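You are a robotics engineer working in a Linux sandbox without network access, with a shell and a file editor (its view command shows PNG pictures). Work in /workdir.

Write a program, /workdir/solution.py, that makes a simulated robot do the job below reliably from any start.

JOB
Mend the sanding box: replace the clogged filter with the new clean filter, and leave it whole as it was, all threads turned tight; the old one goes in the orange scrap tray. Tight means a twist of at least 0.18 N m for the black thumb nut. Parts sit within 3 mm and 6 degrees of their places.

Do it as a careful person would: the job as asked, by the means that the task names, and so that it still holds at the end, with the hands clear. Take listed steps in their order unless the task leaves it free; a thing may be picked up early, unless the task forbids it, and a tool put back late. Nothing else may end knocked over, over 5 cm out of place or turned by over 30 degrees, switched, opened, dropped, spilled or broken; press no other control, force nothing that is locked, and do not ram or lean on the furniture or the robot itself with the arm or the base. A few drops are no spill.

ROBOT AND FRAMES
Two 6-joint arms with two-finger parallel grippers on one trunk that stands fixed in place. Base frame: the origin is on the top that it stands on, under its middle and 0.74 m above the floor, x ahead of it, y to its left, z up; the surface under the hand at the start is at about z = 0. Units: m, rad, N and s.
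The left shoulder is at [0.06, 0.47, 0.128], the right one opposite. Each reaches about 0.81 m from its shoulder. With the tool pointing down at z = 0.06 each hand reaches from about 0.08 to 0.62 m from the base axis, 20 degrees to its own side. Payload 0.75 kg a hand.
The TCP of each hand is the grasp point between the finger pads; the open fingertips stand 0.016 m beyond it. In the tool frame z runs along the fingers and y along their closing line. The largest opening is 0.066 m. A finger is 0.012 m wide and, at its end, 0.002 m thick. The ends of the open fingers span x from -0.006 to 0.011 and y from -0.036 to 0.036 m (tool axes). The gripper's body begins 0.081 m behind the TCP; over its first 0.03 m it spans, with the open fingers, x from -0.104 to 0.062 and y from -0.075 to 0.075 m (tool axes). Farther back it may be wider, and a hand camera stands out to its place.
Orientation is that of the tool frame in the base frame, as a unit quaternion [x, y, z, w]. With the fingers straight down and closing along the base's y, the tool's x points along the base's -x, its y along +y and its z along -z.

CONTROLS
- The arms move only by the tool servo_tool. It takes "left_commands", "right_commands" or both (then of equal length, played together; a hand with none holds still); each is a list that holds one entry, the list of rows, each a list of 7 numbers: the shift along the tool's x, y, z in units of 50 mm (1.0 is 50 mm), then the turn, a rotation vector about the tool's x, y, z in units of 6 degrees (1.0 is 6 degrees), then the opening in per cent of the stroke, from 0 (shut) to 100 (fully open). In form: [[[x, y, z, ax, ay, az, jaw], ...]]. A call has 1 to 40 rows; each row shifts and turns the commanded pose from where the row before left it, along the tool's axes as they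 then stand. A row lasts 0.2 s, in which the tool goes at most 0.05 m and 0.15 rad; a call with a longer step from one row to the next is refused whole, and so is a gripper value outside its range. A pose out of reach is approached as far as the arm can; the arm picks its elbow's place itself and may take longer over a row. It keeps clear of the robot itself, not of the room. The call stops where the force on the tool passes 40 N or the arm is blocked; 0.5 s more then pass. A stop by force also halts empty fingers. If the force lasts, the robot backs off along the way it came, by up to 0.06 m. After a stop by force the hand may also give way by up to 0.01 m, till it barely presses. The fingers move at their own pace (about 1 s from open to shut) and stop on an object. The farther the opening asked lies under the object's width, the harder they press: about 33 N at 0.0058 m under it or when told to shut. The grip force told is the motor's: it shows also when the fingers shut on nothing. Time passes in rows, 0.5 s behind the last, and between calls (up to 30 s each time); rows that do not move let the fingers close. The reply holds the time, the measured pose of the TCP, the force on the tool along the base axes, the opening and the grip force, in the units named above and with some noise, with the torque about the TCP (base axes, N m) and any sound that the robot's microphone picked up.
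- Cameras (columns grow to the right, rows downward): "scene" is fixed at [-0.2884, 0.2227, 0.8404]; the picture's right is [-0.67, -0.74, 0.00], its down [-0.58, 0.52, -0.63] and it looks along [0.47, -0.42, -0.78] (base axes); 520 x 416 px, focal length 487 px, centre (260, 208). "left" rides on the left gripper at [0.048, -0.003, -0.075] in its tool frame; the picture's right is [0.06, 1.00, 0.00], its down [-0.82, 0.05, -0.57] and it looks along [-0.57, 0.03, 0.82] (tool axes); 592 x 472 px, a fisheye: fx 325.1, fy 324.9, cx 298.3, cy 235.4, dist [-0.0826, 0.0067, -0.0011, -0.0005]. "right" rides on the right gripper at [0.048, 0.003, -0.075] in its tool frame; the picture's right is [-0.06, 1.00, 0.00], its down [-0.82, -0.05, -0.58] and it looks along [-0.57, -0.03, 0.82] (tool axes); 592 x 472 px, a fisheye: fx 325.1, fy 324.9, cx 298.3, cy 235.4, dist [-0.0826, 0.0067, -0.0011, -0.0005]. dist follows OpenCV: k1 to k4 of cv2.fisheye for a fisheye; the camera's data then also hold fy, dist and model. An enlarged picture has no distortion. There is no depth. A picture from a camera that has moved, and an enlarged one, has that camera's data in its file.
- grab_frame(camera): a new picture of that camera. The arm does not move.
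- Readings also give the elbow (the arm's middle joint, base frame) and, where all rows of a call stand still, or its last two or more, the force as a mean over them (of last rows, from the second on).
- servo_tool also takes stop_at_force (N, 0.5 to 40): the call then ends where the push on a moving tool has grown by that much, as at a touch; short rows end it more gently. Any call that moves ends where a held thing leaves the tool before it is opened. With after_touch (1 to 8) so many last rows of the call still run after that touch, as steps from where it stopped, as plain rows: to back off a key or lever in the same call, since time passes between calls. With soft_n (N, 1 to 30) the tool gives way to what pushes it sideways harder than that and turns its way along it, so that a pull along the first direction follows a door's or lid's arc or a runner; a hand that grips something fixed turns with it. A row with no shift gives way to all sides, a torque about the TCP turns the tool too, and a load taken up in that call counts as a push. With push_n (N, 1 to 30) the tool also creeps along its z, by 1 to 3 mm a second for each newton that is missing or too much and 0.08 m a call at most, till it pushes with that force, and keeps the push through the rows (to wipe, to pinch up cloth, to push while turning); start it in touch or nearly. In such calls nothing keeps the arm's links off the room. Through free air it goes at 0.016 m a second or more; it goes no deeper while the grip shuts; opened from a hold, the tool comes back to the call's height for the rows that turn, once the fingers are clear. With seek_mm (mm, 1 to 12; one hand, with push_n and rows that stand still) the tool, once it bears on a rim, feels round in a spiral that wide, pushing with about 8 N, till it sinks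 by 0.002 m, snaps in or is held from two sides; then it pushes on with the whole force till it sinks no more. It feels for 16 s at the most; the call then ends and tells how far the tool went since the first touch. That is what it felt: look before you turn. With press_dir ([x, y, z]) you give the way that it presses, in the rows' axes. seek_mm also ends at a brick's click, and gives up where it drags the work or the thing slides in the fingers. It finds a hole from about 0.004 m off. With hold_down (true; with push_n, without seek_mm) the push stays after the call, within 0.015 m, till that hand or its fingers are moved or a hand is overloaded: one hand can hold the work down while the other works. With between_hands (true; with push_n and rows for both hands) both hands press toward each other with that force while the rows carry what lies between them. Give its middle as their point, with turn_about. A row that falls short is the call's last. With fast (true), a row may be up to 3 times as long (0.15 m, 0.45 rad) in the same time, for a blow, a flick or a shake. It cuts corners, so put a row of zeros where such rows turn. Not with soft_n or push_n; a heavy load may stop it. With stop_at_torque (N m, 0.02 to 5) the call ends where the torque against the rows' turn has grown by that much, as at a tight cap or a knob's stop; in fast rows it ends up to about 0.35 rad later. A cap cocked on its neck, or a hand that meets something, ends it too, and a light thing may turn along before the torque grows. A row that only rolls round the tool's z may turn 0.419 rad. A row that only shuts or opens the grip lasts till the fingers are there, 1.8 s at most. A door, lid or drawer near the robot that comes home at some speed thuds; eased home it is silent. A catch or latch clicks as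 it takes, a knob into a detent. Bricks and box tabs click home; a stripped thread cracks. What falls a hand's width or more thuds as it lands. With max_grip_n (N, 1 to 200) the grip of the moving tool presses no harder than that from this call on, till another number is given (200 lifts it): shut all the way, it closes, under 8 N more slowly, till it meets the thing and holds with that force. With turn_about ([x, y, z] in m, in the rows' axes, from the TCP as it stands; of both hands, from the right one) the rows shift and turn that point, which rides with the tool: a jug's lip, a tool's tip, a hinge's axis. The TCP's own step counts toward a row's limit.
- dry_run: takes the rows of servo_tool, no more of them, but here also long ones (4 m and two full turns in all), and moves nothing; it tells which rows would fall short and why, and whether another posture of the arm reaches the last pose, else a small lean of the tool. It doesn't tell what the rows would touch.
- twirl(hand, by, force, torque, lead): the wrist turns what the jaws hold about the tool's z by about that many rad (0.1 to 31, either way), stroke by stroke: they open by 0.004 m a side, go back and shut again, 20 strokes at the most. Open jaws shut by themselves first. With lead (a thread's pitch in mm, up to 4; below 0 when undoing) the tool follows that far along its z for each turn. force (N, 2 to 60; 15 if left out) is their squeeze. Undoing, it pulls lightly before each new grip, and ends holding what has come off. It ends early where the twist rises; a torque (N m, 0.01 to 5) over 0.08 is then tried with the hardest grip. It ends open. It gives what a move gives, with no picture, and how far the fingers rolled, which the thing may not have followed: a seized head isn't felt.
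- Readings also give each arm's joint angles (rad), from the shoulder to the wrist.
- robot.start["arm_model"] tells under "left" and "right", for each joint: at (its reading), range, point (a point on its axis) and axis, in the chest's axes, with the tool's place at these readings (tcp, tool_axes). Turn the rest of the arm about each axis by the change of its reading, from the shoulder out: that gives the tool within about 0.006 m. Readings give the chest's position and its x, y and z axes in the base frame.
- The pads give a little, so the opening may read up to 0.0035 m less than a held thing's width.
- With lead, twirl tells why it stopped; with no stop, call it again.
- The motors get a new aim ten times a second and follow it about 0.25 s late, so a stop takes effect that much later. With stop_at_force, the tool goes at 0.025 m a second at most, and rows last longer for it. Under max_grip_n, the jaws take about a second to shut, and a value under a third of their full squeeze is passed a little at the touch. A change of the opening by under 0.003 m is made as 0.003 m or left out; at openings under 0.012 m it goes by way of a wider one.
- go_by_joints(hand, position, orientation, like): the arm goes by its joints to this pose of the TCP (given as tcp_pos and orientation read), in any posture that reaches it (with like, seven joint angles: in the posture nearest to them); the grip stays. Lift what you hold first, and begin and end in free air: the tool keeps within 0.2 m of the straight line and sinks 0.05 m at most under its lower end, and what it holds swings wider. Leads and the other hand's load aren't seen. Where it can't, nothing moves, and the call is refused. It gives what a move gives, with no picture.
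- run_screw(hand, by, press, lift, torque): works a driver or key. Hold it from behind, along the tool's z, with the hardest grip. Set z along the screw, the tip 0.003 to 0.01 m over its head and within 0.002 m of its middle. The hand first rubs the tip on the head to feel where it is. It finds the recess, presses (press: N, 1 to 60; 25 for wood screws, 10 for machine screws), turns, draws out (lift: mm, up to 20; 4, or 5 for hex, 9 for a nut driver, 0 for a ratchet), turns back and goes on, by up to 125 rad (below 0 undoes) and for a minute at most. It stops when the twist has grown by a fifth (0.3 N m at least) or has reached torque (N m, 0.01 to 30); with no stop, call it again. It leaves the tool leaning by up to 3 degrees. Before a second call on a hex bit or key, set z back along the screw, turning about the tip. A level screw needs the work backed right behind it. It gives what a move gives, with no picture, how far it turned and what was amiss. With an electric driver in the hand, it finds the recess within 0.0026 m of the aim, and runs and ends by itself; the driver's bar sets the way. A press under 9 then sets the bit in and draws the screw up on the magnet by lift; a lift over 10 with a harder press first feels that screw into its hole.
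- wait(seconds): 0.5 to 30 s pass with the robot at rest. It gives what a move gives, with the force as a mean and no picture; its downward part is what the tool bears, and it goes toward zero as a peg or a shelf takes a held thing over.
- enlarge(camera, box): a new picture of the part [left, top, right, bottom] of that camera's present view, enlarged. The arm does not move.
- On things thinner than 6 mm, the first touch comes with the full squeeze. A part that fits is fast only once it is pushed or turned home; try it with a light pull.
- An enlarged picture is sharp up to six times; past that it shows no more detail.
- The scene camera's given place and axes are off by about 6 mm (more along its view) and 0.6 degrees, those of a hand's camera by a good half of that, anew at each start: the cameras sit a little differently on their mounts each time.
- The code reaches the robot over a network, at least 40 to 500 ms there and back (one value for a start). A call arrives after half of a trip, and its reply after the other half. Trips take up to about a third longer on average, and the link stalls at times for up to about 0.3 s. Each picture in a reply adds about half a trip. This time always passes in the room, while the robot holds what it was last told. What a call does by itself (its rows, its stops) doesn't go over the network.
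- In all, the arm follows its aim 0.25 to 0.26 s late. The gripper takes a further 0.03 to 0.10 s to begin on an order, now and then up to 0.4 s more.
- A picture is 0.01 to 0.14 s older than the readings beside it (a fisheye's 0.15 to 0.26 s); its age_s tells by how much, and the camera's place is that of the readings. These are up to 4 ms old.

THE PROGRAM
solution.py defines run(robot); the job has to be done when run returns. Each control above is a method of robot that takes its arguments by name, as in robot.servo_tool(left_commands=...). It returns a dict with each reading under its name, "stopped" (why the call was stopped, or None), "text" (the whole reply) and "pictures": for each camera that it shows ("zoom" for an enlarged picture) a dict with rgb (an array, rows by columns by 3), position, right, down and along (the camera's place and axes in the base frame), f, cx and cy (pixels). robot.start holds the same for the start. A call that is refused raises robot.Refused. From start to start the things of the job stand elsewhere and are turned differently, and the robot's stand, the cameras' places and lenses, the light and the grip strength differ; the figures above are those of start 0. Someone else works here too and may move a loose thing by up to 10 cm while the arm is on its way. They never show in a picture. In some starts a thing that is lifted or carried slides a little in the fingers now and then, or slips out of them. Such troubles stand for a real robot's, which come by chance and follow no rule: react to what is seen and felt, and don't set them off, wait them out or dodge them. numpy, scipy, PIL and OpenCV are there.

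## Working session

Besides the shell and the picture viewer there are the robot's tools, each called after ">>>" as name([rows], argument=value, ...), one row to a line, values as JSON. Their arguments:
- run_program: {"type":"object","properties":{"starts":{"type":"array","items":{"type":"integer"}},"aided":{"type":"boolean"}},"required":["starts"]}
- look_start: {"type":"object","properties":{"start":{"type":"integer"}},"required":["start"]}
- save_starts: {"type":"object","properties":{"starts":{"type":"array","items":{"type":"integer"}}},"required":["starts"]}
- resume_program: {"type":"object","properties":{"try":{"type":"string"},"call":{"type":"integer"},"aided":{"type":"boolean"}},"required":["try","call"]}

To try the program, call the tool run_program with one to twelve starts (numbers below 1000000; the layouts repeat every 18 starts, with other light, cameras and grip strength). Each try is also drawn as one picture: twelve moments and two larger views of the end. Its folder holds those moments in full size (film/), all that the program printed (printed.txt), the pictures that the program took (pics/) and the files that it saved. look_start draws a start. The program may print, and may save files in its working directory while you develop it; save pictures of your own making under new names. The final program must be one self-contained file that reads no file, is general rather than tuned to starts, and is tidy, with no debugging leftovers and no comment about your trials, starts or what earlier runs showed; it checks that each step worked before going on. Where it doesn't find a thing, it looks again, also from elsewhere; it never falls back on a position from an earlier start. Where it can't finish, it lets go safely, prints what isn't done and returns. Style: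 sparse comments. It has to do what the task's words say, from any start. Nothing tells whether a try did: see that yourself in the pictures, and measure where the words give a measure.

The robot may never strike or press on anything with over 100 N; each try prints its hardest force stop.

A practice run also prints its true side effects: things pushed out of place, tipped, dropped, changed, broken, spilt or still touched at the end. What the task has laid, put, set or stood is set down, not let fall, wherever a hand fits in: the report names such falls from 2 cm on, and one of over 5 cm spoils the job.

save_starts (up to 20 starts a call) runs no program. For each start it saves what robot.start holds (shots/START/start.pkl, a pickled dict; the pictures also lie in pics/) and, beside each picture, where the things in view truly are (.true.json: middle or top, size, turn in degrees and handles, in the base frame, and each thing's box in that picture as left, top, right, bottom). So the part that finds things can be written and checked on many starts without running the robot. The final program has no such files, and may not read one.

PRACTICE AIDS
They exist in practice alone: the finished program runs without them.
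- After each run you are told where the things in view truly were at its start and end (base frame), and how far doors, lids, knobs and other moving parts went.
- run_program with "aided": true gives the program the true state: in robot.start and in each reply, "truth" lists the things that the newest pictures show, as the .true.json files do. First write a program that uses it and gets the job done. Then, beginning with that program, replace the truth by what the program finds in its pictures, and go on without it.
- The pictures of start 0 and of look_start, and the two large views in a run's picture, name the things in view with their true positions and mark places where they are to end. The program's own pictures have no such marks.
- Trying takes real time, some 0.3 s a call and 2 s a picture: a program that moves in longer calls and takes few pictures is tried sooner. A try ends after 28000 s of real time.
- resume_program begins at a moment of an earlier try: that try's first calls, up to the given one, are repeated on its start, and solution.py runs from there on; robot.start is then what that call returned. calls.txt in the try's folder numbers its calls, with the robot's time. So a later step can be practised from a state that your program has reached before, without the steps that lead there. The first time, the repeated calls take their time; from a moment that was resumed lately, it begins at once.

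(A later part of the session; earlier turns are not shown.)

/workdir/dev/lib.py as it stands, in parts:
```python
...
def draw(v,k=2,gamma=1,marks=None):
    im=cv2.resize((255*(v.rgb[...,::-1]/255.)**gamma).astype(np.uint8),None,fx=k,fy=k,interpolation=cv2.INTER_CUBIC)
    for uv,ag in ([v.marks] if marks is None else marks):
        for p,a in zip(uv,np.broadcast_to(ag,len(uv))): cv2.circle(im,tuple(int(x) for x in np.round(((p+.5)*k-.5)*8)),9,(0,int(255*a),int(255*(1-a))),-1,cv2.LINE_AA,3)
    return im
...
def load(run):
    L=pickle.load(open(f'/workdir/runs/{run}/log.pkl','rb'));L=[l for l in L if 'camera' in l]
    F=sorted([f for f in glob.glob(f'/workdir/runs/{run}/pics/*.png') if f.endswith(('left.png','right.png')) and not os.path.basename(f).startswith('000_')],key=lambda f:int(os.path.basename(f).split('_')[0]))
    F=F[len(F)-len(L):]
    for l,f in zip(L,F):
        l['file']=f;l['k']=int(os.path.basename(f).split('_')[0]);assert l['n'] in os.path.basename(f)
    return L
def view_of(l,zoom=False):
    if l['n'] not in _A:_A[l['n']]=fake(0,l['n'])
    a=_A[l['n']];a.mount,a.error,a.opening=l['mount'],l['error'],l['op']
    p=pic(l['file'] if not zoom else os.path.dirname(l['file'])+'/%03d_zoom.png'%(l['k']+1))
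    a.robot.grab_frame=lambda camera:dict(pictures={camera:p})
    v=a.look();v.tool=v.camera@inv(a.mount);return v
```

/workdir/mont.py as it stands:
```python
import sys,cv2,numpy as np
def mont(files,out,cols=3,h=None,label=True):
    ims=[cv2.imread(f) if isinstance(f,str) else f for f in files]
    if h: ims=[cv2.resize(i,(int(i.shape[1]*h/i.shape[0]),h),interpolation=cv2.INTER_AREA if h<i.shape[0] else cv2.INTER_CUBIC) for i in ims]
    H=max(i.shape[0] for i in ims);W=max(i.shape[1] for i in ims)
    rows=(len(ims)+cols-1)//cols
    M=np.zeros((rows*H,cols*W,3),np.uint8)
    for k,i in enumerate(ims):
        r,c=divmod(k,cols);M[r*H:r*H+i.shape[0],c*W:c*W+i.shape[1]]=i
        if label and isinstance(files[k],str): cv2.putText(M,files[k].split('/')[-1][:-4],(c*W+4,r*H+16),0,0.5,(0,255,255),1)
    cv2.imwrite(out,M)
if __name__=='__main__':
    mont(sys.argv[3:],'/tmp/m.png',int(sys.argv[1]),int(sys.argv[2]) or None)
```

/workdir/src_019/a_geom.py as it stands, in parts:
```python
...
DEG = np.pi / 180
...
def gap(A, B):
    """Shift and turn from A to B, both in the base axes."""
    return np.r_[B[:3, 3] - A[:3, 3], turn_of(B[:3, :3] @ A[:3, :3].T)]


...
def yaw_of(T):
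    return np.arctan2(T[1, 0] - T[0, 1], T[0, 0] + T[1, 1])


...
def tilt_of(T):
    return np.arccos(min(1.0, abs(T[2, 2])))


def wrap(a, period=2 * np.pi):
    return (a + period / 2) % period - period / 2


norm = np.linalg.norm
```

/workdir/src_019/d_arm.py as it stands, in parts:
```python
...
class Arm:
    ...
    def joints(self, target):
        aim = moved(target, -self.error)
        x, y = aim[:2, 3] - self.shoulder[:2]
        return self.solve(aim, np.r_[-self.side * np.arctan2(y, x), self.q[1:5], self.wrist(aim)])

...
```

>>> run_program(starts=[33,36,37,38,39,40,41,42], aided=true)

```text
start 33: the program ran to its end; ended at 704 s after 391 calls; force stops 0; side effects: none; picture: runs/021_start33/film.png
truly, at the start (base frame, m): clean filter middle [0.196, -0.301, 0.03], turned -175.0 degrees; slatted grille middle [0.16, -0.045, 0.095], turned -90.0 degrees; black thumb nut middle [0.16, 0.033, 0.094], turned -90.0 degrees; black thumb nut middle [0.16, -0.123, 0.094], turned -90.0 degrees; clogged filter middle [0.16, -0.045, 0.062], turned -90.0 degrees; scrap tray top [0.185, 0.155, 0.014], turned -90.0 degrees; sanding box middle [0.175, -0.045, 0.056], turned -90.0 degrees; orange scrap tray middle [0.185, 0.155, 0.023], turned -90.0 degrees; repair board middle [0.21, -0.045, 0.005], turned -90.0 degrees; sanding box leaflet middle [0.525, -0.145, 0.133], turned -98.0 degrees
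truly, at the end (base frame, m): clean filter middle [0.196, -0.301, 0.03], turned -175.0 degrees; slatted grille middle [0.16, -0.045, 0.095], turned -90.0 degrees; black thumb nut middle [0.244, 0.046, 0.018], turned 139.0 degrees; black thumb nut middle [0.303, -0.099, 0.018], turned -50.0 degrees; clogged filter middle [0.16, -0.045, 0.062], turned -90.0 degrees; scrap tray top [0.185, 0.155, 0.014], turned -90.0 degrees; orange scrap tray middle [0.185, 0.155, 0.023], turned -90.0 degrees; sanding box middle [0.175, -0.045, 0.056], turned -90.0 degrees; repair board middle [0.21, -0.045, 0.005], turned -90.0 degrees; sanding box leaflet middle [0.525, -0.145, 0.133], turned -98.0 degrees; folded blue t-shirt middle [0.31, 0.653, 0.031], turned -89.0 degrees; folded blue t-shirt middle [0.313, 0.657, 0.01], turned -91.0 degrees
Trying again: the left nut slipped out of the fingers.
Trying again: the right nut slipped out of the fingers.
Trying again: lost sight of the left nut.
Trying again: lost sight of the left nut.
Trying again: lost sight of the left nut.
Trying again: lost sight of the left nut.
Trying again: lost sight of the left nut.
Stopping: lost sight of the left nut.
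Not done: fitting and tightening the left nut, fitting and tightening the right nut.

start 36: the program ran to its end; ended at 1554 s after 907 calls; force stops 0; side effects: none; picture: runs/021_start36/film.png
truly, at the start (base frame, m): clean filter middle [0.106, -0.282, 0.03], turned -99.0 degrees; slatted grille middle [0.16, -0.045, 0.095], turned -90.0 degrees; black thumb nut middle [0.16, 0.033, 0.094], turned -90.0 degrees; black thumb nut middle [0.16, -0.123, 0.094], turned -90.0 degrees; clogged filter middle [0.16, -0.045, 0.062], turned -90.0 degrees; scrap tray top [0.185, 0.155, 0.014], turned -90.0 degrees; sanding box middle [0.175, -0.045, 0.056], turned -90.0 degrees; repair board middle [0.21, -0.045, 0.005], turned -90.0 degrees; orange scrap tray middle [0.185, 0.155, 0.023], turned -90.0 degrees; sanding box leaflet middle [0.532, -0.03, 0.133], turned -78.0 degrees
truly, at the end (base frame, m): clean filter middle [0.107, -0.282, 0.03], turned -99.0 degrees; slatted grille middle [0.161, -0.045, 0.094], turned -90.0 degrees; black thumb nut middle [0.161, 0.033, 0.094], turned -32.0 degrees; black thumb nut middle [0.161, -0.123, 0.094], turned -14.0 degrees; clogged filter middle [0.161, -0.045, 0.062], turned -90.0 degrees; scrap tray top [0.185, 0.155, 0.014], turned -90.0 degrees; orange scrap tray middle [0.185, 0.155, 0.023], turned -90.0 degrees; sanding box middle [0.176, -0.045, 0.056], turned -90.0 degrees; repair board middle [0.211, -0.045, 0.005], turned -90.0 degrees; sanding box leaflet middle [0.532, -0.03, 0.133], turned -78.0 degrees
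Trying again: the left nut slipped out of the fingers.
Trying again: the right nut slipped out of the fingers.
Trying again: the left nut slipped out of the fingers.
Trying again: the right nut slipped out of the fingers.
The sanding box is mended.

start 37: the program ran to its end; ended at 914 s after 550 calls; force stops 0; side effects: none; picture: runs/021_start37/film.png
truly, at the start (base frame, m): clean filter middle [0.163, -0.249, 0.03], turned 36.0 degrees; slatted grille middle [0.16, 0.005, 0.095], turned -90.0 degrees; black thumb nut middle [0.16, 0.083, 0.094], turned -90.0 degrees; black thumb nut middle [0.16, -0.073, 0.094], turned -90.0 degrees; clogged filter middle [0.16, 0.005, 0.062], turned -90.0 degrees; scrap tray top [0.185, 0.205, 0.014], turned -90.0 degrees; sanding box leaflet middle [0.482, 0.065, 0.133], turned -92.0 degrees; orange scrap tray middle [0.185, 0.205, 0.023], turned -90.0 degrees; sanding box middle [0.175, 0.005, 0.056], turned -90.0 degrees; repair board middle [0.21, 0.005, 0.005], turned -90.0 degrees
truly, at the end (base frame, m): clean filter middle [0.163, -0.249, 0.03], turned 36.0 degrees; slatted grille middle [0.16, 0.005, 0.095], turned -90.0 degrees; black thumb nut middle [0.161, 0.083, 0.094], turned 13.0 degrees; black thumb nut middle [0.231, -0.078, 0.018], turned -119.0 degrees; clogged filter middle [0.16, 0.005, 0.062], turned -90.0 degrees; scrap tray top [0.185, 0.205, 0.014], turned -90.0 degrees; orange scrap tray middle [0.185, 0.205, 0.023], turned -90.0 degrees; sanding box middle [0.175, 0.005, 0.056], turned -90.0 degrees; sanding box leaflet middle [0.482, 0.065, 0.133], turned -92.0 degrees; repair board middle [0.21, 0.005, 0.005], turned -90.0 degrees; folded blue t-shirt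 middle [0.31, 0.703, 0.031], turned -89.0 degrees; folded blue t-shirt middle [0.313, 0.707, 0.01], turned -91.0 degrees
Trying again: the left nut slipped out of the fingers.
Trying again: the left nut slipped out of the fingers.
Trying again: the right nut slipped out of the fingers.
Trying again: lost sight of the right nut.
Trying again: lost sight of the right nut.
Trying again: lost sight of the right nut.
Trying again: lost sight of the right nut.
Stopping: lost sight of the right nut.
Not done: fitting and tightening the right nut.

start 38: the program ran to its end; ended at 1035 s after 712 calls; force stops 0; side effects: none; picture: runs/021_start38/film.png
truly, at the start (base frame, m): clean filter middle [0.095, -0.295, 0.03], turned -145.0 degrees; slatted grille middle [0.16, -0.045, 0.095], turned -90.0 degrees; black thumb nut middle [0.16, 0.033, 0.094], turned -90.0 degrees; black thumb nut middle [0.16, -0.123, 0.094], turned -90.0 degrees; clogged filter middle [0.16, -0.045, 0.062], turned -90.0 degrees; scrap tray top [0.185, 0.155, 0.014], turned -90.0 degrees; sanding box middle [0.175, -0.045, 0.056], turned -90.0 degrees; repair board middle [0.21, -0.045, 0.005], turned -90.0 degrees; orange scrap tray middle [0.185, 0.155, 0.023], turned -90.0 degrees; sanding box leaflet middle [0.52, -0.134, 0.133], turned -102.0 degrees
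truly, at the end (base frame, m): clean filter middle [0.095, -0.295, 0.03], turned -145.0 degrees; slatted grille middle [0.156, -0.047, 0.094], turned -93.0 degrees; black thumb nut middle [0.16, 0.031, 0.094], turned 137.0 degrees; black thumb nut middle [0.152, -0.125, 0.094], turned -74.0 degrees; clogged filter middle [0.156, -0.047, 0.062], turned -93.0 degrees; scrap tray top [0.185, 0.155, 0.014], turned -90.0 degrees; orange scrap tray middle [0.185, 0.155, 0.023], turned -90.0 degrees; sanding box middle [0.171, -0.048, 0.056], turned -93.0 degrees; sanding box leaflet middle [0.52, -0.134, 0.133], turned -102.0 degrees; repair board middle [0.21, -0.045, 0.005], turned -90.0 degrees; folded blue t-shirt middle [0.31, 0.653, 0.031], turned -89.0 degrees; folded blue t-shirt middle [0.313, 0.657, 0.01], turned -91.0 degrees
Trying again: the left nut slipped out of the fingers.
Trying again: the right nut slipped out of the fingers.
Trying again: the left nut slipped out of the fingers.
Trying again: the right nut slipped out of the fingers.
Trying again: the right hand presses against something.
The sanding box is mended.

start 39: the program ran to its end; ended at 1148 s after 620 calls; force stops 0; side effects: none; picture: runs/021_start39/film.png
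truly, at the start (base frame, m): clean filter middle [0.081, -0.223, 0.03], turned 176.0 degrees; slatted grille middle [0.16, -0.045, 0.095], turned -90.0 degrees; black thumb nut middle [0.16, 0.033, 0.094], turned -90.0 degrees; black thumb nut middle [0.16, -0.123, 0.094], turned -90.0 degrees; clogged filter middle [0.16, -0.045, 0.062], turned -90.0 degrees; scrap tray top [0.185, 0.155, 0.014], turned -90.0 degrees; sanding box leaflet middle [0.509, 0.057, 0.133], turned -91.0 degrees; orange scrap tray middle [0.185, 0.155, 0.023], turned -90.0 degrees; sanding box middle [0.175, -0.045, 0.056], turned -90.0 degrees; repair board middle [0.21, -0.045, 0.005], turned -90.0 degrees
truly, at the end (base frame, m): clean filter middle [0.081, -0.222, 0.03], turned 176.0 degrees; slatted grille middle [0.16, -0.044, 0.094], turned -90.0 degrees; black thumb nut middle [0.16, 0.034, 0.094], turned -175.0 degrees; black thumb nut middle [0.16, -0.122, 0.094], turned -64.0 degrees; clogged filter middle [0.16, -0.044, 0.062], turned -90.0 degrees; scrap tray top [0.185, 0.156, 0.014], turned -90.0 degrees; orange scrap tray middle [0.185, 0.156, 0.023], turned -90.0 degrees; sanding box middle [0.175, -0.044, 0.056], turned -90.0 degrees; repair board middle [0.21, -0.044, 0.005], turned -90.0 degrees; folded blue t-shirt middle [0.31, 0.653, 0.031], turned -89.0 degrees; sanding box leaflet middle [0.509, 0.057, 0.133], turned -91.0 degrees
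Trying again: the left nut slipped out of the fingers.
Trying again: the right nut slipped out of the fingers.
Trying again: the left nut slipped out of the fingers.
Trying again: the right nut slipped out of the fingers.
The sanding box is mended.

start 40: the program ran to its end; ended at 1625 s after 1036 calls; force stops 0; side effects: none; picture: runs/021_start40/film.png
truly, at the start (base frame, m): clean filter middle [0.124, -0.289, 0.03], turned -55.0 degrees; slatted grille middle [0.16, -0.045, 0.095], turned -90.0 degrees; black thumb nut middle [0.16, 0.033, 0.094], turned -90.0 degrees; black thumb nut middle [0.16, -0.123, 0.094], turned -90.0 degrees; clogged filter middle [0.16, -0.045, 0.062], turned -90.0 degrees; scrap tray top [0.185, 0.155, 0.014], turned -90.0 degrees; sanding box middle [0.175, -0.045, 0.056], turned -90.0 degrees; repair board middle [0.21, -0.045, 0.005], turned -90.0 degrees; sanding box leaflet middle [0.498, -0.077, 0.133], turned -88.0 degrees; orange scrap tray middle [0.185, 0.155, 0.023], turned -90.0 degrees
truly, at the end (base frame, m): clean filter middle [0.124, -0.289, 0.03], turned -55.0 degrees; slatted grille middle [0.16, -0.045, 0.094], turned -90.0 degrees; black thumb nut middle [0.16, 0.033, 0.094], turned 104.0 degrees; black thumb nut middle [0.16, -0.123, 0.094], turned 51.0 degrees; clogged filter middle [0.16, -0.045, 0.062], turned -90.0 degrees; scrap tray top [0.169, 0.159, 0.014], turned -91.0 degrees; orange scrap tray middle [0.169, 0.159, 0.023], turned -91.0 degrees; sanding box middle [0.175, -0.045, 0.056], turned -90.0 degrees; repair board middle [0.21, -0.045, 0.005], turned -90.0 degrees; folded blue t-shirt middle [0.31, 0.653, 0.031], turned -89.0 degrees; sanding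 box leaflet middle [0.498, -0.077, 0.133], turned -88.0 degrees; folded blue t-shirt middle [0.313, 0.657, 0.01], turned -91.0 degrees
Trying again: the left nut slipped out of the fingers.
Trying again: the right nut slipped out of the fingers.
Trying again: the left nut slipped out of the fingers.
Trying again: the left hand presses against something.
Trying again: the right nut slipped out of the fingers.
The sanding box is mended.

start 41: the program ran to its end; ended at 1743 s after 1154 calls; force stops 0; side effects: none; picture: runs/021_start41/film.png
truly, at the start (base frame, m): clean filter middle [0.165, -0.328, 0.029], turned -48.0 degrees; slatted grille middle [0.16, -0.045, 0.095], turned -90.0 degrees; black thumb nut middle [0.16, 0.033, 0.094], turned -90.0 degrees; black thumb nut middle [0.16, -0.123, 0.094], turned -90.0 degrees; clogged filter middle [0.16, -0.045, 0.062], turned -90.0 degrees; scrap tray top [0.185, 0.155, 0.014], turned -90.0 degrees; sanding box middle [0.175, -0.045, 0.056], turned -90.0 degrees; repair board middle [0.21, -0.045, 0.005], turned -90.0 degrees; orange scrap tray middle [0.185, 0.155, 0.023], turned -90.0 degrees; sanding box leaflet middle [0.514, -0.125, 0.133], turned -80.0 degrees
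truly, at the end (base frame, m): clean filter middle [0.165, -0.33, 0.029], turned -48.0 degrees; slatted grille middle [0.136, -0.018, 0.094], turned -90.0 degrees; black thumb nut middle [0.136, 0.06, 0.094], turned 101.0 degrees; black thumb nut middle [0.137, -0.096, 0.094], turned 55.0 degrees; clogged filter middle [0.136, -0.018, 0.062], turned -90.0 degrees; scrap tray top [0.185, 0.155, 0.014], turned -90.0 degrees; orange scrap tray middle [0.185, 0.155, 0.023], turned -90.0 degrees; sanding box leaflet middle [0.514, -0.125, 0.133], turned -80.0 degrees; repair board middle [0.21, -0.045, 0.005], turned -90.0 degrees; sanding box middle [0.152, -0.018, 0.056], turned -90.0 degrees
Trying again: the left nut slipped out of the fingers.
Trying again: the left nut slipped out of the fingers.
Trying again: the right nut slipped out of the fingers.
Trying again: the right hand presses against something.
Trying again: the left hand presses against something.
Trying again: the right nut slipped out of the fingers.
Trying again: lost sight of the right nut.
The sanding box is mended.

start 42: the program ran to its end; ended at 820 s after 448 calls; force stops 0; side effects: none; picture: runs/021_start42/film.png
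truly, at the start (base frame, m): clean filter middle [0.098, -0.294, 0.03], turned 144.0 degrees; slatted grille middle [0.16, -0.045, 0.095], turned -90.0 degrees; black thumb nut middle [0.16, 0.033, 0.094], turned -90.0 degrees; black thumb nut middle [0.16, -0.123, 0.094], turned -90.0 degrees; clogged filter middle [0.16, -0.045, 0.062], turned -90.0 degrees; scrap tray top [0.185, 0.155, 0.014], turned -90.0 degrees; sanding box middle [0.175, -0.045, 0.056], turned -90.0 degrees; sanding box leaflet middle [0.494, -0.038, 0.133], turned -98.0 degrees; repair board middle [0.21, -0.045, 0.005], turned -90.0 degrees; orange scrap tray middle [0.185, 0.155, 0.023], turned -90.0 degrees
truly, at the end (base frame, m): clean filter middle [0.098, -0.294, 0.03], turned 144.0 degrees; slatted grille middle [0.16, -0.045, 0.095], turned -90.0 degrees; black thumb nut middle [0.241, 0.024, 0.018], turned 61.0 degrees; black thumb nut middle [0.301, -0.112, 0.018], turned -46.0 degrees; clogged filter middle [0.16, -0.045, 0.062], turned -90.0 degrees; scrap tray top [0.185, 0.155, 0.014], turned -90.0 degrees; orange scrap tray middle [0.185, 0.155, 0.023], turned -90.0 degrees; sanding box middle [0.175, -0.045, 0.056], turned -90.0 degrees; repair board middle [0.21, -0.045, 0.005], turned -90.0 degrees; folded blue t-shirt middle [0.31, 0.653, 0.031], turned -89.0 degrees; folded blue t-shirt middle [0.313, 0.657, 0.01], turned -91.0 degrees; sanding box leaflet middle [0.494, -0.038, 0.133], turned -98.0 degrees
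Trying again: the left nut slipped out of the fingers.
Trying again: the right nut slipped out of the fingers.
Trying again: the left nut slipped out of the fingers.
Trying again: lost sight of the left nut.
Trying again: lost sight of the left nut.
Trying again: lost sight of the left nut.
Trying again: lost sight of the left nut.
Stopping: lost sight of the left nut.
Not done: fitting and tightening the left nut, fitting and tightening the right nut.
```

```bash
cd /workdir; for s in 33 37 42; do echo "== $s"; awk '/lost sight/&&!n{n=NR} {a[NR]=$0} END{for(i=n-9;i<=n+7;i++)print a[i]}' runs/021_start$s/notes.txt | sed 's/ err \[[^]]*\]//' | cut -c1-200; done
```

```text
== 33
262 484 r feels right nut 0.76 74 [ 0.88 -0.22 -0.24  0.07 -0.2  -0.  ]
275 502 r lowered right nut [ 1.24  1.59 -3.06  0.48 -0.41 -0.05] aim -4.5 [2.1 3.4 8.8] [([0.302, 0.012, 0.018], 138.0, 0), ([0.303, -0.099, 0.018], -51.0, 1)]
282 512 r sees right nut 0.58 95 [ 303.87 -100.03   23.39] 89.95 tilt 0.4
285 520 ===== fitting and tightening the left nut
289 527 l sees box 0.61 573 [161.83 -43.09  83.76] 90.29 tilt 0.23
292 532 l sees left nut 0.62 100 [302.55  14.29  26.02] -89.98 tilt 0.56
292 532 stance [270.29   0.  ] axis [-0.01  0.01  1.  ] [([0.302, 0.012, 0.018], 138.0, 0), ([0.303, -0.099, 0.018], -50.0, 0)]
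295 536 l sees left nut 0.19 95 [304.34  17.15  25.47] -89.71 tilt 0.03
296 536 l sees left nut 0.23 91 [302.82  43.84  31.84] -89.71 tilt 0.03
296 536 MISHAP lost sight of the left nut
305 552 l sees box 0.62 573 [161.36 -43.42  83.42] 90.27 tilt 0.19
310 560 l sees left nut 0.66 96 [245.91  48.09  27.35] -89.71 tilt 0.07
310 560 stance [360.27   0.  ] axis [-0. -0.  1.] [([0.244, 0.046, 0.018], 139.0, 0), ([0.303, -0.099, 0.018], -50.0, 0)]
313 566 l sees left nut 0.45 95 [244.84  47.89  25.02] 0.27 tilt 0.03
315 569 l sees left nut 0.31 95 [244.5   47.52  24.96] 0.27 tilt 0.02
316 569 l sees left nut 0.32 95 [244.05  47.58  25.69] 0.27 tilt 0.05
316 569 MISHAP lost sight of the left nut
== 37
440 737 r sees box 0.8 573 [166.53  -5.27  82.58] 89.57 tilt 0.24
442 740 r sees right nut 0.76 89 [233.61 -86.21  22.82] 0.03 tilt 0.55 TRUE [([0.161, 0.083, 0.094], 13.0, 0), ([0.231, -0.078, 0.018], -119.0, 0)]
445 752 r sees right nut 0.7 88 [234.69 -86.71  26.94] -0.03 tilt 1.31 TRUE [([0.161, 0.083, 0.094], 13.0, 0), ([0.231, -0.078, 0.018], -119.0, 0)]
445 752 stance [179.57 -20.  ] axis [-0.02  0.01  1.  ] [([0.161, 0.083, 0.094], 13.0, 0), ([0.231, -0.078, 0.018], -119.0, 0)]
448 765 r sees right nut 0.4 98 [236.42 -82.62  30.91] 179.57 tilt 0.06
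453 771 r sees right nut 0.34 97 [234.25 -83.34  28.99] 179.57 tilt 0.19
454 771 r sees right nut 0.41 97 [235.19 -83.39  29.64] 179.57 tilt 0.15
457 775 r sees right nut 0.37 96 [235.69 -85.02  28.94] 179.57 tilt 0.26
458 775 r sees right nut 0.37 96 [235.86 -84.85  29.57] 179.57 tilt 0.29
458 775 MISHAP lost sight of the right nut
466 789 r sees box 0.81 573 [167.2   -7.18  81.9 ] 89.57 tilt 0.27
468 792 r sees right nut 0.67 100 [234.14 -87.88  28.39] 179.57 tilt 0.21
468 792 stance [179.57 -20.  ] axis [-0. -0.  1.] [([0.161, 0.083, 0.094], 13.0, 0), ([0.231, -0.078, 0.018], -119.0, 0)]
471 798 r sees right nut 0.45 97 [234.01 -82.14  28.87] 179.57 tilt 0.15
473 799 r sees right nut 0.48 97 [234.84 -81.74  29.7 ] 179.57 tilt 0.22
477 804 r sees right nut 0.38 97 [236.05 -83.45  30.54] 179.57 tilt 0.28
480 808 r sees right nut 0.35 96 [235.84 -84.69  29.15] 179.57 tilt 0.41
== 42
340 516 DROP left nut [178.4  31.8 150.9]
341 518 MISHAP the left nut slipped out of the fingers
347 525 l sees box 0.72 573 [159.34 -47.75  82.87] 90.98 tilt 0.23
350 529 l sees left nut 0.73 126 [244.29  26.49   6.57] 39.39 tilt 0.46 TRUE [([0.241, 0.024, 0.018], 61.0, 180), ([0.301, -0.112, 0.018], -46.0, 0)]
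352 541 l sees left nut 0.77 124 [244.49  24.21   9.78] -34.01 tilt 0.44 TRUE [([0.241, 0.024, 0.018], 61.0, 180), ([0.301, -0.112, 0.018], -46.0, 0)]
352 541 stance [360.98   0.  ] axis [ 0.01 -0.   -1.  ] [([0.241, 0.024, 0.018], 61.0, 180), ([0.301, -0.112, 0.018], -46.0, 0)]
355 556 l sees left nut 0.64 123 [240.18  24.38   7.96] 14.16 tilt 0.41 TRUE [([0.241, 0.024, 0.018], 61.0, 180), ([0.301, -0.112, 0.018], -46.0, 0)]
359 561 l sees left nut 0.18 121 [233.    23.65  10.28] -177.27 tilt 0.13 TRUE [([0.241, 0.024, 0.018], 61.0, 180), ([0.301, -0.112, 0.018], -46.0, 0)]
360 561 l sees no left nut
360 561 MISHAP lost sight of the left nut
367 587 l sees box 0.73 573 [159.99 -44.18  82.2 ] 90.34 tilt 0.4
370 591 l sees left nut 0.77 126 [242.06  25.56   8.66] 158.57 tilt 0.4 TRUE [([0.241, 0.024, 0.018], 61.0, 180), ([0.301, -0.112, 0.018], -46.0, 0)]
372 603 l sees left nut 0.79 125 [241.2   23.39   8.88] -68.18 tilt 0.18 TRUE [([0.241, 0.024, 0.018], 61.0, 180), ([0.301, -0.112, 0.018], -46.0, 0)]
372 603 stance [360.34   0.  ] axis [ 0. -0. -1.] [([0.241, 0.024, 0.018], 61.0, 180), ([0.301, -0.112, 0.018], -46.0, 0)]
375 616 l sees left nut 0.63 122 [240.5   24.94   7.01] 109.78 tilt 0.58 TRUE [([0.241, 0.024, 0.018], 61.0, 180), ([0.301, -0.112, 0.018], -46.0, 0)]
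377 618 l sees left nut 0.18 121 [235.82  25.94   4.04] 154.55 tilt 0.93 TRUE [([0.241, 0.024, 0.018], 61.0, 180), ([0.301, -0.112, 0.018], -46.0, 0)]
378 618 l sees no left nut
```

```bash
cd /workdir; for s in 38 40 41; do echo "== $s"; grep -B7 -A1 "presses" runs/021_start$s/notes.txt | sed 's/ err \[[^]]*\]//' | cut -c1-200; done
```

```text
== 38
628 941 r sees box 0.73 255 [148.04 -45.11  89.8 ] 91.62 tilt 0.1
633 954 r stroke -0.2 5.39 26.6 [-0.26 -0.41  6.72] [ 0.4 -0.5  7.7] 0.07 [([0.16, 0.032, 0.094], 140.0, 0), ([0.16, -0.124, 0.095], -41.0, 0)]
636 958 r sees box 0.74 260 [147.51 -44.88  89.49] 92.1 tilt 0.19
644 967 right stopped stopped in row 3 (right hand): the torque grew by the amount asked; the commanded pose is now the measured one
644 967 r stroke -0.25 0.28 27.0 [-0.22  0.42  5.92] [-1.  -0.6  1.5] -0.21 [([0.16, 0.032, 0.094], 140.0, 0), ([0.16, -0.124, 0.094], -57.0, 0)]
648 970 r sees box 0.6 454 [143.88 -43.7   91.41] 86.14 tilt 0.65
649 970 r nut height 0.16 70 [ 0.12 -0.17  8.08] [([0.16, 0.032, 0.094], 140.0, 0), ([0.16, -0.124, 0.094], -57.0, 0)]
655 977 MISHAP the right hand presses against something
662 986 r sees box 0.77 572 [146.79 -50.17  90.76] 84.79 tilt 0.76
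== 40
286 478 MISHAP the left nut slipped out of the fingers
292 486 l sees box 0.72 572 [159.86 -46.72  84.24] 90.29 tilt 0.53
294 491 l sees left nut 0.77 126 [299.06 111.43   7.48] 174.93 tilt 0.26 TRUE [([0.296, 0.111, 0.018], -50.0, 180), ([0.301, -0.099, 0.018], 0.0, 180)]
297 504 l sees left nut 0.75 124 [295.75 109.8   11.91] -110.71 tilt 0.16 TRUE [([0.296, 0.111, 0.018], -50.0, 180), ([0.301, -0.099, 0.018], 0.0, 180)]
297 504 stance [270.29   0.  ] axis [ 0. -0. -1.] [([0.296, 0.111, 0.018], -50.0, 180), ([0.301, -0.099, 0.018], 0.0, 180)]
300 517 l sees left nut 0.72 123 [295.12 109.59  10.47] 2.11 tilt 0.4 TRUE [([0.296, 0.111, 0.018], -50.0, 180), ([0.301, -0.099, 0.018], 0.0, 180)]
304 522 l sees left nut 0.63 123 [295.1  109.43  12.67] 9.94 tilt 0.4 TRUE [([0.296, 0.111, 0.018], -50.0, 180), ([0.301, -0.099, 0.018], 0.0, 180)]
313 532 MISHAP the left hand presses against something
320 544 l sees box 0.73 573 [155.12 -49.13  85.12] 90.22 tilt 0.48
== 41
566 782 r sees right nut 0.76 126 [ 239.28 -117.33    8.88] 35.47 tilt 0.6 TRUE [([0.16, 0.032, 0.094], 100.0, 0), ([0.239, -0.127, 0.018], -40.0, 180)]
568 792 r sees right nut 0.77 125 [ 239.83 -117.54   13.3 ] -8.5 tilt 1.24 TRUE [([0.16, 0.032, 0.094], 100.0, 0), ([0.239, -0.127, 0.018], -40.0, 180)]
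568 792 stance [359.55   0.  ] axis [ 0.02 -0.   -1.  ] [([0.16, 0.032, 0.094], 100.0, 0), ([0.239, -0.127, 0.018], -40.0, 180)]
571 806 r sees right nut 0.58 121 [ 233.82 -115.57   14.65] -60.25 tilt 0.05 TRUE [([0.16, 0.032, 0.094], 100.0, 0), ([0.239, -0.127, 0.018], -40.0, 180)]
573 807 r sees right nut 0.62 121 [ 233.66 -115.6    14.41] -43.47 tilt 1.15 TRUE [([0.16, 0.032, 0.094], 100.0, 0), ([0.239, -0.127, 0.018], -40.0, 180)]
578 812 r sees right nut 0.13 121 [ 225.98 -104.61    8.9 ] -36.92 tilt 1.8 TRUE [([0.16, 0.032, 0.094], 100.0, 0), ([0.239, -0.127, 0.018], -40.0, 180)]
579 812 r sees right nut 0.65 95 [187.2  -59.75  26.95] -0.52 tilt 88.41 TRUE [([0.16, 0.032, 0.094], 100.0, 0), ([0.239, -0.127, 0.018], -40.0, 180)]
581 828 MISHAP the right hand presses against something
589 840 r sees box 0.76 553 [132.05  -8.23  84.73] 90.07 tilt 0.4
--
675 986 l sees right nut 0.67 125 [505.33 515.76   1.95] 19.41 tilt 1.22 TRUE [([0.136, 0.059, 0.094], 101.0, 0), ([0.496, 0.518, 0.008], 41.0, 180)]
675 986 stance [-90.  35.] axis [ 0.02  0.   -1.  ] [([0.136, 0.059, 0.094], 101.0, 0), ([0.496, 0.518, 0.008], 41.0, 180)]
679 1000 l sees right nut 0.69 122 [493.3  517.25  -6.67] -73.39 tilt 3.54 TRUE [([0.136, 0.059, 0.094], 101.0, 0), ([0.496, 0.518, 0.008], 41.0, 180)]
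681 1001 l sees right nut 0.69 122 [490.31 517.93  -6.58] -71.74 tilt 4.6 TRUE [([0.136, 0.059, 0.094], 101.0, 0), ([0.496, 0.518, 0.008], 41.0, 180)]
685 1006 l sees right nut 0.67 120 [491.   518.84  -4.8 ] -68.46 tilt 4.05 TRUE [([0.136, 0.059, 0.094], 101.0, 0), ([0.496, 0.518, 0.008], 41.0, 180)]
690 1011 l sees right nut 0.62 116 [490.46 519.59  -4.39] -75.37 tilt 4.36 TRUE [([0.136, 0.059, 0.094], 101.0, 0), ([0.496, 0.518, 0.008], 41.0, 180)]
701 1022 l sees right nut 0.63 115 [490.3  519.56  -4.02] -82.74 tilt 4.36 TRUE [([0.136, 0.059, 0.094], 101.0, 0), ([0.496, 0.518, 0.008], 41.0, 180)]
709 1030 MISHAP the left hand presses against something
716 1041 l sees right nut 0.68 126 [511.56 503.86   5.75] -85.38 tilt 1.97 TRUE [([0.136, 0.059, 0.094], 101.0, 0), ([0.496, 0.518, 0.008], 41.0, 180)]
```

```bash
cd /workdir; cat > dev/v40.py <<'E'
exec(open('/workdir/dev/lib.py').read())
F=[]
for i,a in enumerate(sys.argv[1:]):
    run,c=a.split(':');l=[l for l in load(run) if l['call']==int(c)][0];v=view_of(l)
    im=draw(v,1,0.7,marks=[]);cv2.imwrite(f'/tmp/{run[-7:]}_{c}.png',im);F.append(f'/tmp/{run[-7:]}_{c}.png')
os.system('python3 /workdir/mont.py 3 400 '+' '.join(F))
E
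python3 dev/v40.py 021_start33:315 021_start37:457 021_start42:355 021_start42:359 021_start41:573 021_start41:578 021_start40:304 021_start38:648 021_start38:649; for r in 38:644:656 40:304:314 41:573:582 41:701:710; do IFS=: read s a b <<< "$r"; echo $s; awk -v a=$a -v b=$b '$1>=a&&$1<=b' runs/021_start$s/trace.txt | cut -c1-190; done
```

```text
38
647 970.5 r step [ 150.9 -122.7  114.5] miss [ 0.59  0.07 -0.18  0.13 -0.03  0.69] lead [ -2. -17.  -8.   2.   5.  -2.] F [ 0.2 -0.3 -2.5] op 37.6
650 972.3 r step [ 144.7 -123.   113.4] miss [ 6.3  -1.35 -4.66 -0.53 -0.53  0.33] lead [  2. -17.   7.  -2.  -2.   2.] F [ 7.2  6.7 -1.9] op 38.8
651 973.5 r step [ 142.6 -122.6  117.2] miss [ 4.2  -0.95 -0.86 -0.22 -0.66 -0.95] lead [  2. -17.  -7.   7.   2.   2.] F [10.2  1.6 -5.2] op 39.1
652 974.4 r step [ 140.2 -123.5  118.2] miss [ 1.8  -1.85  0.14 -0.12 -0.46  0.19] lead [  2. -17.   7.   2.   2.  -2.] F [12.1  2.5 -3.9] op 39.5
653 975.4 r step [ 139.  -123.4  118.5] miss [ 0.6  -1.75  0.44 -0.25 -0.31 -0.31] lead [ 2. 21. -7.  2. -2.  2.] F [ 9.5 -6.9 -0.6] op 39.5
654 976.1 r step [ 138.2 -122.3  118.9] miss [-0.2  -0.65  0.84  0.07  0.02 -0.23] lead [ 1. 21. -8.  2. -2. -2.] F [ 9.5 -9.9 -0.9] op 39.5
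655 976.9 r step [ 137.3 -121.9  119.3] miss [-0.9   0.4   0.4  -0.1   0.25  0.31] lead [ 0. 10. -1. -2. -6.  5.] F [ 9.2 -7.8 -3.7] op 39.1
40
305 523.9 l step [297.5 104.7  40.3] miss [ 2.42 -0.92  7.22 -0.6  -0.72 -0.03] lead [ 3. 17.  7.  7. -2. -2.] F [ 2.4 -0.4  8. ] op 43.5
306 525.1 l step [297.9 104.8  38.5] miss [ 2.82 -0.82  5.42 -0.68 -0.65  0.13] lead [ 6. 17.  7.  2. -2. -1.] F [ 4.1  0.7 15.2] op 43.1
307 526.3 l step [297.9 104.7  37.8] miss [ 2.82 -0.92  4.72 -0.6  -0.56  0.13] lead [ 6. 17.  9.  4.  5. -1.] F [ 5.1  1.8 17.2] op 42.9
308 527.2 l step [297.7 104.6  37.6] miss [ 2.62 -1.02  4.52 -0.61 -0.4  -0.03] lead [ 6. 17. 10.  2.  2.  4.] F [ 8.7 -1.3 22.3] op 42.6
309 528.2 l step [297.7 104.7  37.4] miss [ 2.62 -0.92  4.32 -0.61 -0.4   0.14] lead [ 6. 21. 10. -3.  4.  2.] F [ 8.  -1.7 24.5] op 42.6
310 529.2 l step [297.4 105.   37.1] miss [ 2.32 -0.62  4.02 -0.36 -0.64  0.22] lead [ 2. 21.  7. -2.  5.  2.] F [ 8.6  0.8 27. ] op 42.4
311 530.2 l step [297.1 105.   36.9] miss [ 2.02 -0.62  3.82 -0.36 -0.64  0.22] lead [ 2. 21.  7.  7.  7. -6.] F [11.  -2.2 31.5] op 42.2
312 531.2 l step [296.7 104.7  36.7] miss [ 1.62 -0.92  3.62 -0.53 -0.31 -0.35] lead [ 5. 21.  8.  2.  7. -2.] F [13.8 -2.3 33.9] op 41.4
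313 532.0 l step [296.7 104.7  36.7] miss [-0. -0. -0. -0. -0. -0.] lead [ 1. 12.  5.  2.  2. -1.] F [11.4 -0.3 32.3] op 41.8
41
574 809.2 r step [ 236.1 -115.8   54.3] miss [-1.26 -0.21  1.66 -0.32 -0.12 -0.22] lead [ 2. 17.  7.  7. -2. -6.] F [0.1 0.8 1.9] op 44.1
575 810.0 r step [ 236.1 -115.4   50.8] miss [-1.26  0.19 -1.84 -0.09  0.35  0.34] lead [-2. 17.  7.  2. -2. -2.] F [0.4 1.  1.7] op 44.1
576 811.2 r step [ 237.1 -116.1   50. ] miss [-0.26 -0.51 -2.64 -0.09 -0.12 -0.1 ] lead [ -3. -17.  -1.  -2.   6.   2.] F [ 0.5  1.9 -1.8] op 44.1
577 812.0 r step [ 237.6 -115.3   52.2] miss [ 0.24  0.29 -0.44 -0.09 -0.12 -0.1 ] lead [ -4. -17.  -7.   6.   2.  -6.] F [-0.3 -0.1 -3.4] op 44.1
580 826.8 r step [206.5 -72.9  54.4] miss [ 20.5  -13.17  -2.69  -1.47  -1.51  -0.87] lead [ 2. 17. -7. -2.  2.  2.] F [  9.7 -19.7  -0.7] op 46.4
581 827.6 r step [206.2 -73.   54.6] miss [-0.3  -0.1   0.2  -0.23  0.11 -0.12] lead [ 1. 10. -1. -2. -4. -1.] F [  9.7 -19.4  -2.4] op 46.4
41
702 1022.7 l step [490.7 505.4  11. ] miss [ 0.67 -3.    0.36 -0.23 -0.08 -0.43] lead [  2. -17.   7.   2.  -2.  -2.] F [1.1 7.3 6.2] op 43.7
703 1023.9 l step [490.7 503.6  11. ] miss [ 0.67 -4.8   0.36 -0.4  -0.2  -0.57] lead [-6. 20.  3. -7.  7.  2.] F [-1.1  5.2  9.2] op 43.7
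704 1024.9 l step [491.  503.5  11. ] miss [ 0.97 -4.9   0.36 -0.24  0.1  -0.46] lead [-6. 17. -7. -7.  2.  6.] F [-5.5  0.9  9.6] op 43.3
705 1026.1 l step [490.7 503.7  10.9] miss [ 0.67 -4.7   0.26 -0.22 -0.13 -0.79] lead [ -6. -17.   7.  -2.  -2.   2.] F [ 4.3 -2.8  7. ] op 43.7
706 1027.3 l step [491.  503.5  10.8] miss [ 0.97 -4.9   0.16 -0.14 -0.11 -0.61] lead [-6. 17. -7. -5.  2.  2.] F [-7.2 -5.4 13.4] op 43.3
707 1028.3 l step [490.7 503.5  10.8] miss [ 0.67 -4.9   0.16 -0.14 -0.11 -0.61] lead [-6. 13.  7. -7.  5.  3.] F [-1.4 -8.3 13.4] op 44.1
708 1029.3 l step [491.  503.5  10.7] miss [ 0.97 -4.9   0.06 -0.3  -0.1  -0.61] lead [-2. 18.  6. -7.  7.  4.] F [  1.1 -12.9  17.3] op 43.7
709 1030.1 l step [491.  503.5  10.7] miss [-0.   -0.   -0.    0.08  0.07  0.03] lead [-1. 11.  6. -1. -0.  1.] F [ -1.2 -12.4  16.8] op 43.7
```

View /tmp/m.png

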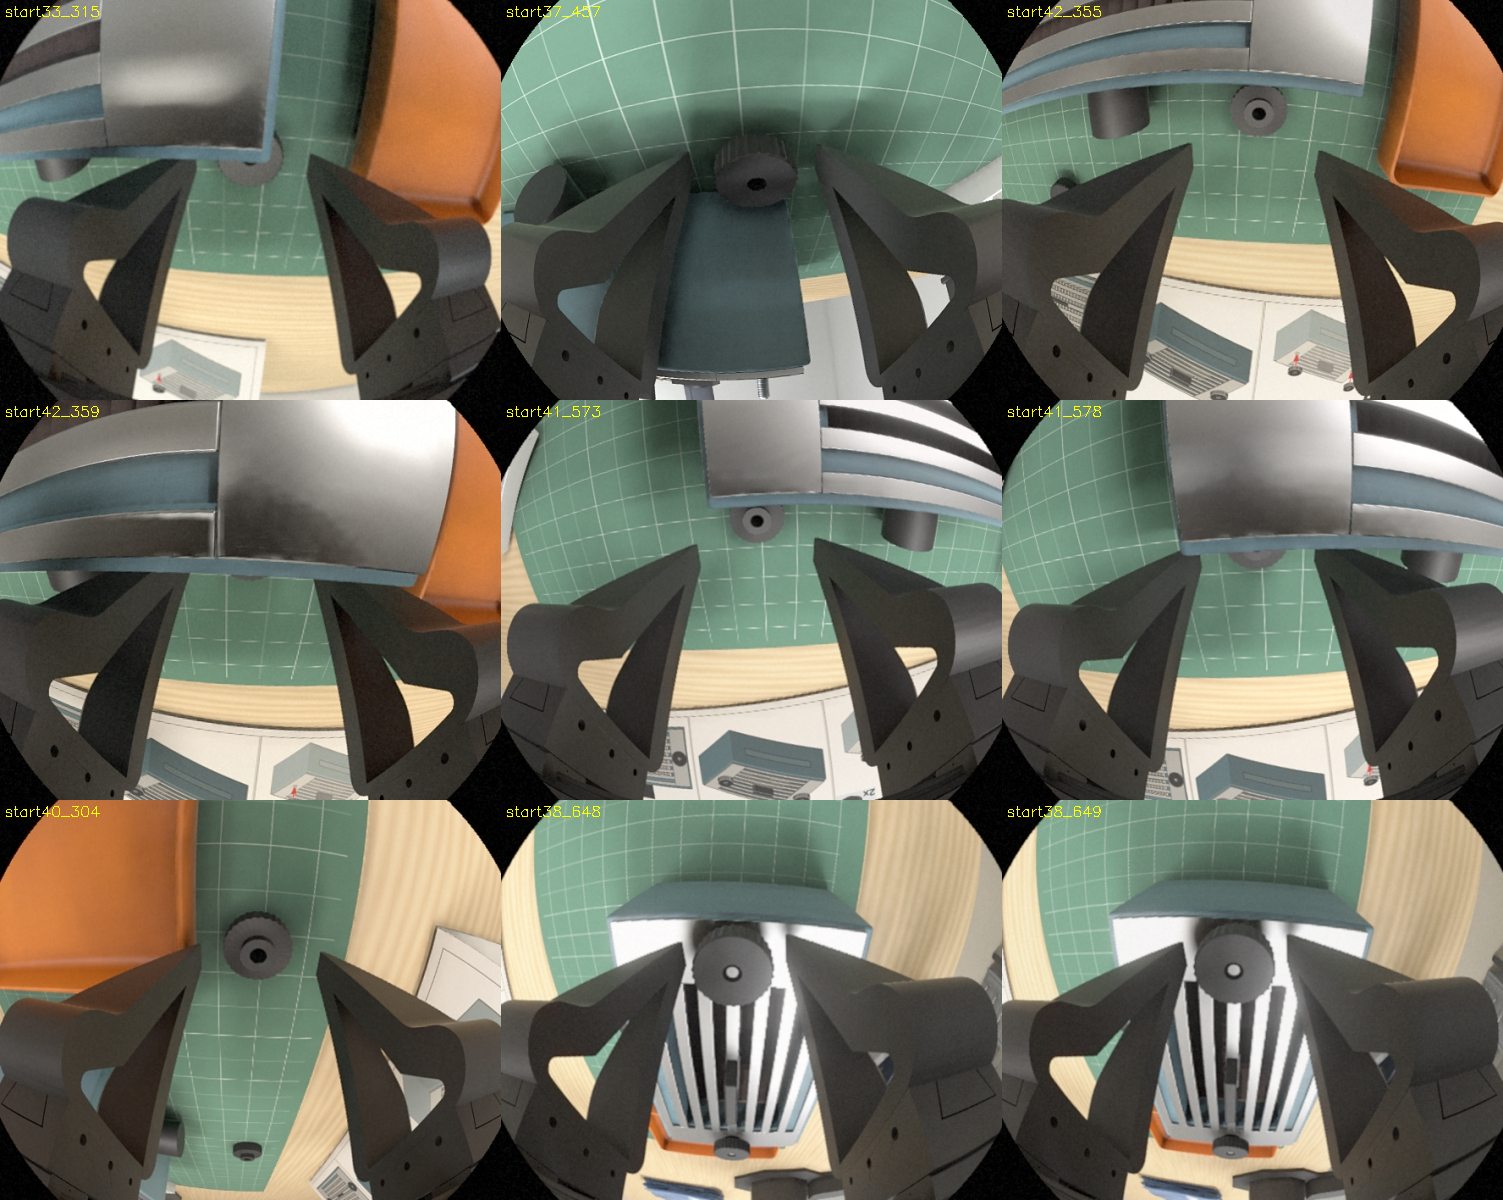

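```bash
cd /workdir; cat > dev/t41.py <<'E'
exec(open('/workdir/dev/lib.py').read())
rows=[]
for d in sorted(glob.glob('/workdir/runs/01[3-9]_start*')+glob.glob('/workdir/runs/02*_start*')):
    run=os.path.basename(d)
    try:L=load(run)
    except Exception: continue
    prev=None
    for l in L:
        if l.get('part')=='box' and 'found' in l:
            if prev is not None and prev['n']==l['n'] and norm(prev['camera'][:2,3]-l['camera'][:2,3])<0.11 and l['call']-prev['call']<25 and l['camera'][2,3]<0.215 and prev['camera'][2,3]<0.23:
                dy=wrap(yaw_of(l['found'])-yaw_of(l['prior']),np.pi)/DEG
                rows.append((run,l['call'],l['share'],dy,norm(gap(l['found'],l['prior'])[:3])*1e3,tilt_of(l['found'])/DEG))
            prev=l
A=np.array([r[2:] for r in rows]);print(len(A));print('share',np.percentile(A[:,0],[0.1,1,5,50]));
for k,n in ((1,'yaw'),(2,'pos'),(3,'tilt')):print(n,np.percentile(np.abs(A[:,k]),[50,95,99,99.9]))
for r in rows:
    if abs(r[3])>1.8 or r[4]>5 or r[2]<0.45: print(r[0],r[1],*['%.2f'%x for x in r[2:]])
F=[]
for d in sorted(glob.glob('/workdir/runs/017_start*')):
    F+=[j['F'] for j in pickle.load(open(d+'/joints.pkl','rb')) if j['free']]
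F=np.array(F);print(len(F),np.percentile(F[:,2],[0,0.1,1,50,99,99.9,100]),np.percentile(norm(F[:,:2],axis=1),[50,99,99.9,100]))
E
python3 dev/t41.py | tail -50
```

```text
021_start38 401 0.70 2.77 3.34 0.38
021_start38 442 0.66 -2.45 3.40 0.24
021_start38 450 0.65 2.13 3.08 0.05
021_start38 470 0.52 -2.72 3.38 0.44
021_start38 474 0.55 2.17 2.84 0.38
021_start38 582 0.71 5.72 8.09 0.87
021_start38 613 0.72 -4.91 6.52 0.12
021_start38 628 0.73 3.86 5.70 0.10
021_start38 648 0.60 -5.96 4.13 0.65
021_start38 682 0.73 5.04 7.22 0.50
021_start38 694 0.68 -4.56 7.20 0.63
021_start40 30 0.69 -3.15 3.35 0.28
021_start40 47 0.67 2.59 3.05 0.27
021_start40 75 0.59 2.60 3.42 0.89
021_start40 147 0.65 -2.58 3.64 0.58
021_start40 534 0.68 2.99 3.80 0.47
021_start40 541 0.66 -2.80 3.91 0.18
021_start40 598 0.69 -2.58 3.25 0.74
021_start40 602 0.71 3.49 4.47 0.55
021_start40 952 0.70 2.91 4.67 0.58
021_start40 979 0.69 -2.67 3.55 0.12
021_start40 986 0.69 2.22 2.91 0.10
021_start40 1020 0.67 -1.82 3.10 0.57
021_start40 1024 0.77 2.74 4.19 0.38
021_start41 28 0.60 -4.86 6.38 0.55
021_start41 36 0.58 3.97 5.55 0.08
021_start41 42 0.60 -2.73 4.05 0.08
021_start41 49 0.58 2.36 3.63 0.06
021_start41 55 0.60 -3.77 5.30 0.24
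021_start41 62 0.57 3.60 5.16 0.21
021_start41 70 0.60 -3.51 5.90 0.18
021_start41 86 0.52 4.55 6.82 0.73
021_start41 236 0.74 2.38 3.47 0.59
021_start41 454 0.70 3.12 3.70 0.25
021_start41 488 0.67 1.99 1.77 0.24
021_start41 510 0.16 -0.89 4.95 3.49
021_start41 511 0.57 -3.73 3.95 0.49
021_start41 515 0.58 4.55 6.14 0.37
021_start41 1077 0.73 1.99 2.97 0.30
021_start41 1138 0.73 -3.43 4.62 0.31
021_start41 1142 0.78 2.21 2.60 0.13
021_start42 27 0.69 -2.81 4.28 0.47
021_start42 49 0.69 1.99 2.76 0.07
021_start42 65 0.68 -1.83 2.95 0.07
021_start42 71 0.67 4.10 5.74 0.25
021_start42 166 0.66 -2.16 2.77 0.22
021_start42 208 0.64 2.25 3.13 0.09
021_start42 214 0.62 -1.82 2.67 0.05
021_start42 232 0.66 2.77 4.07 0.20
3889 [-6.   -4.91 -4.2  -0.9   2.6   3.21  3.6 ] [1.65 8.3  9.26 9.69]
```

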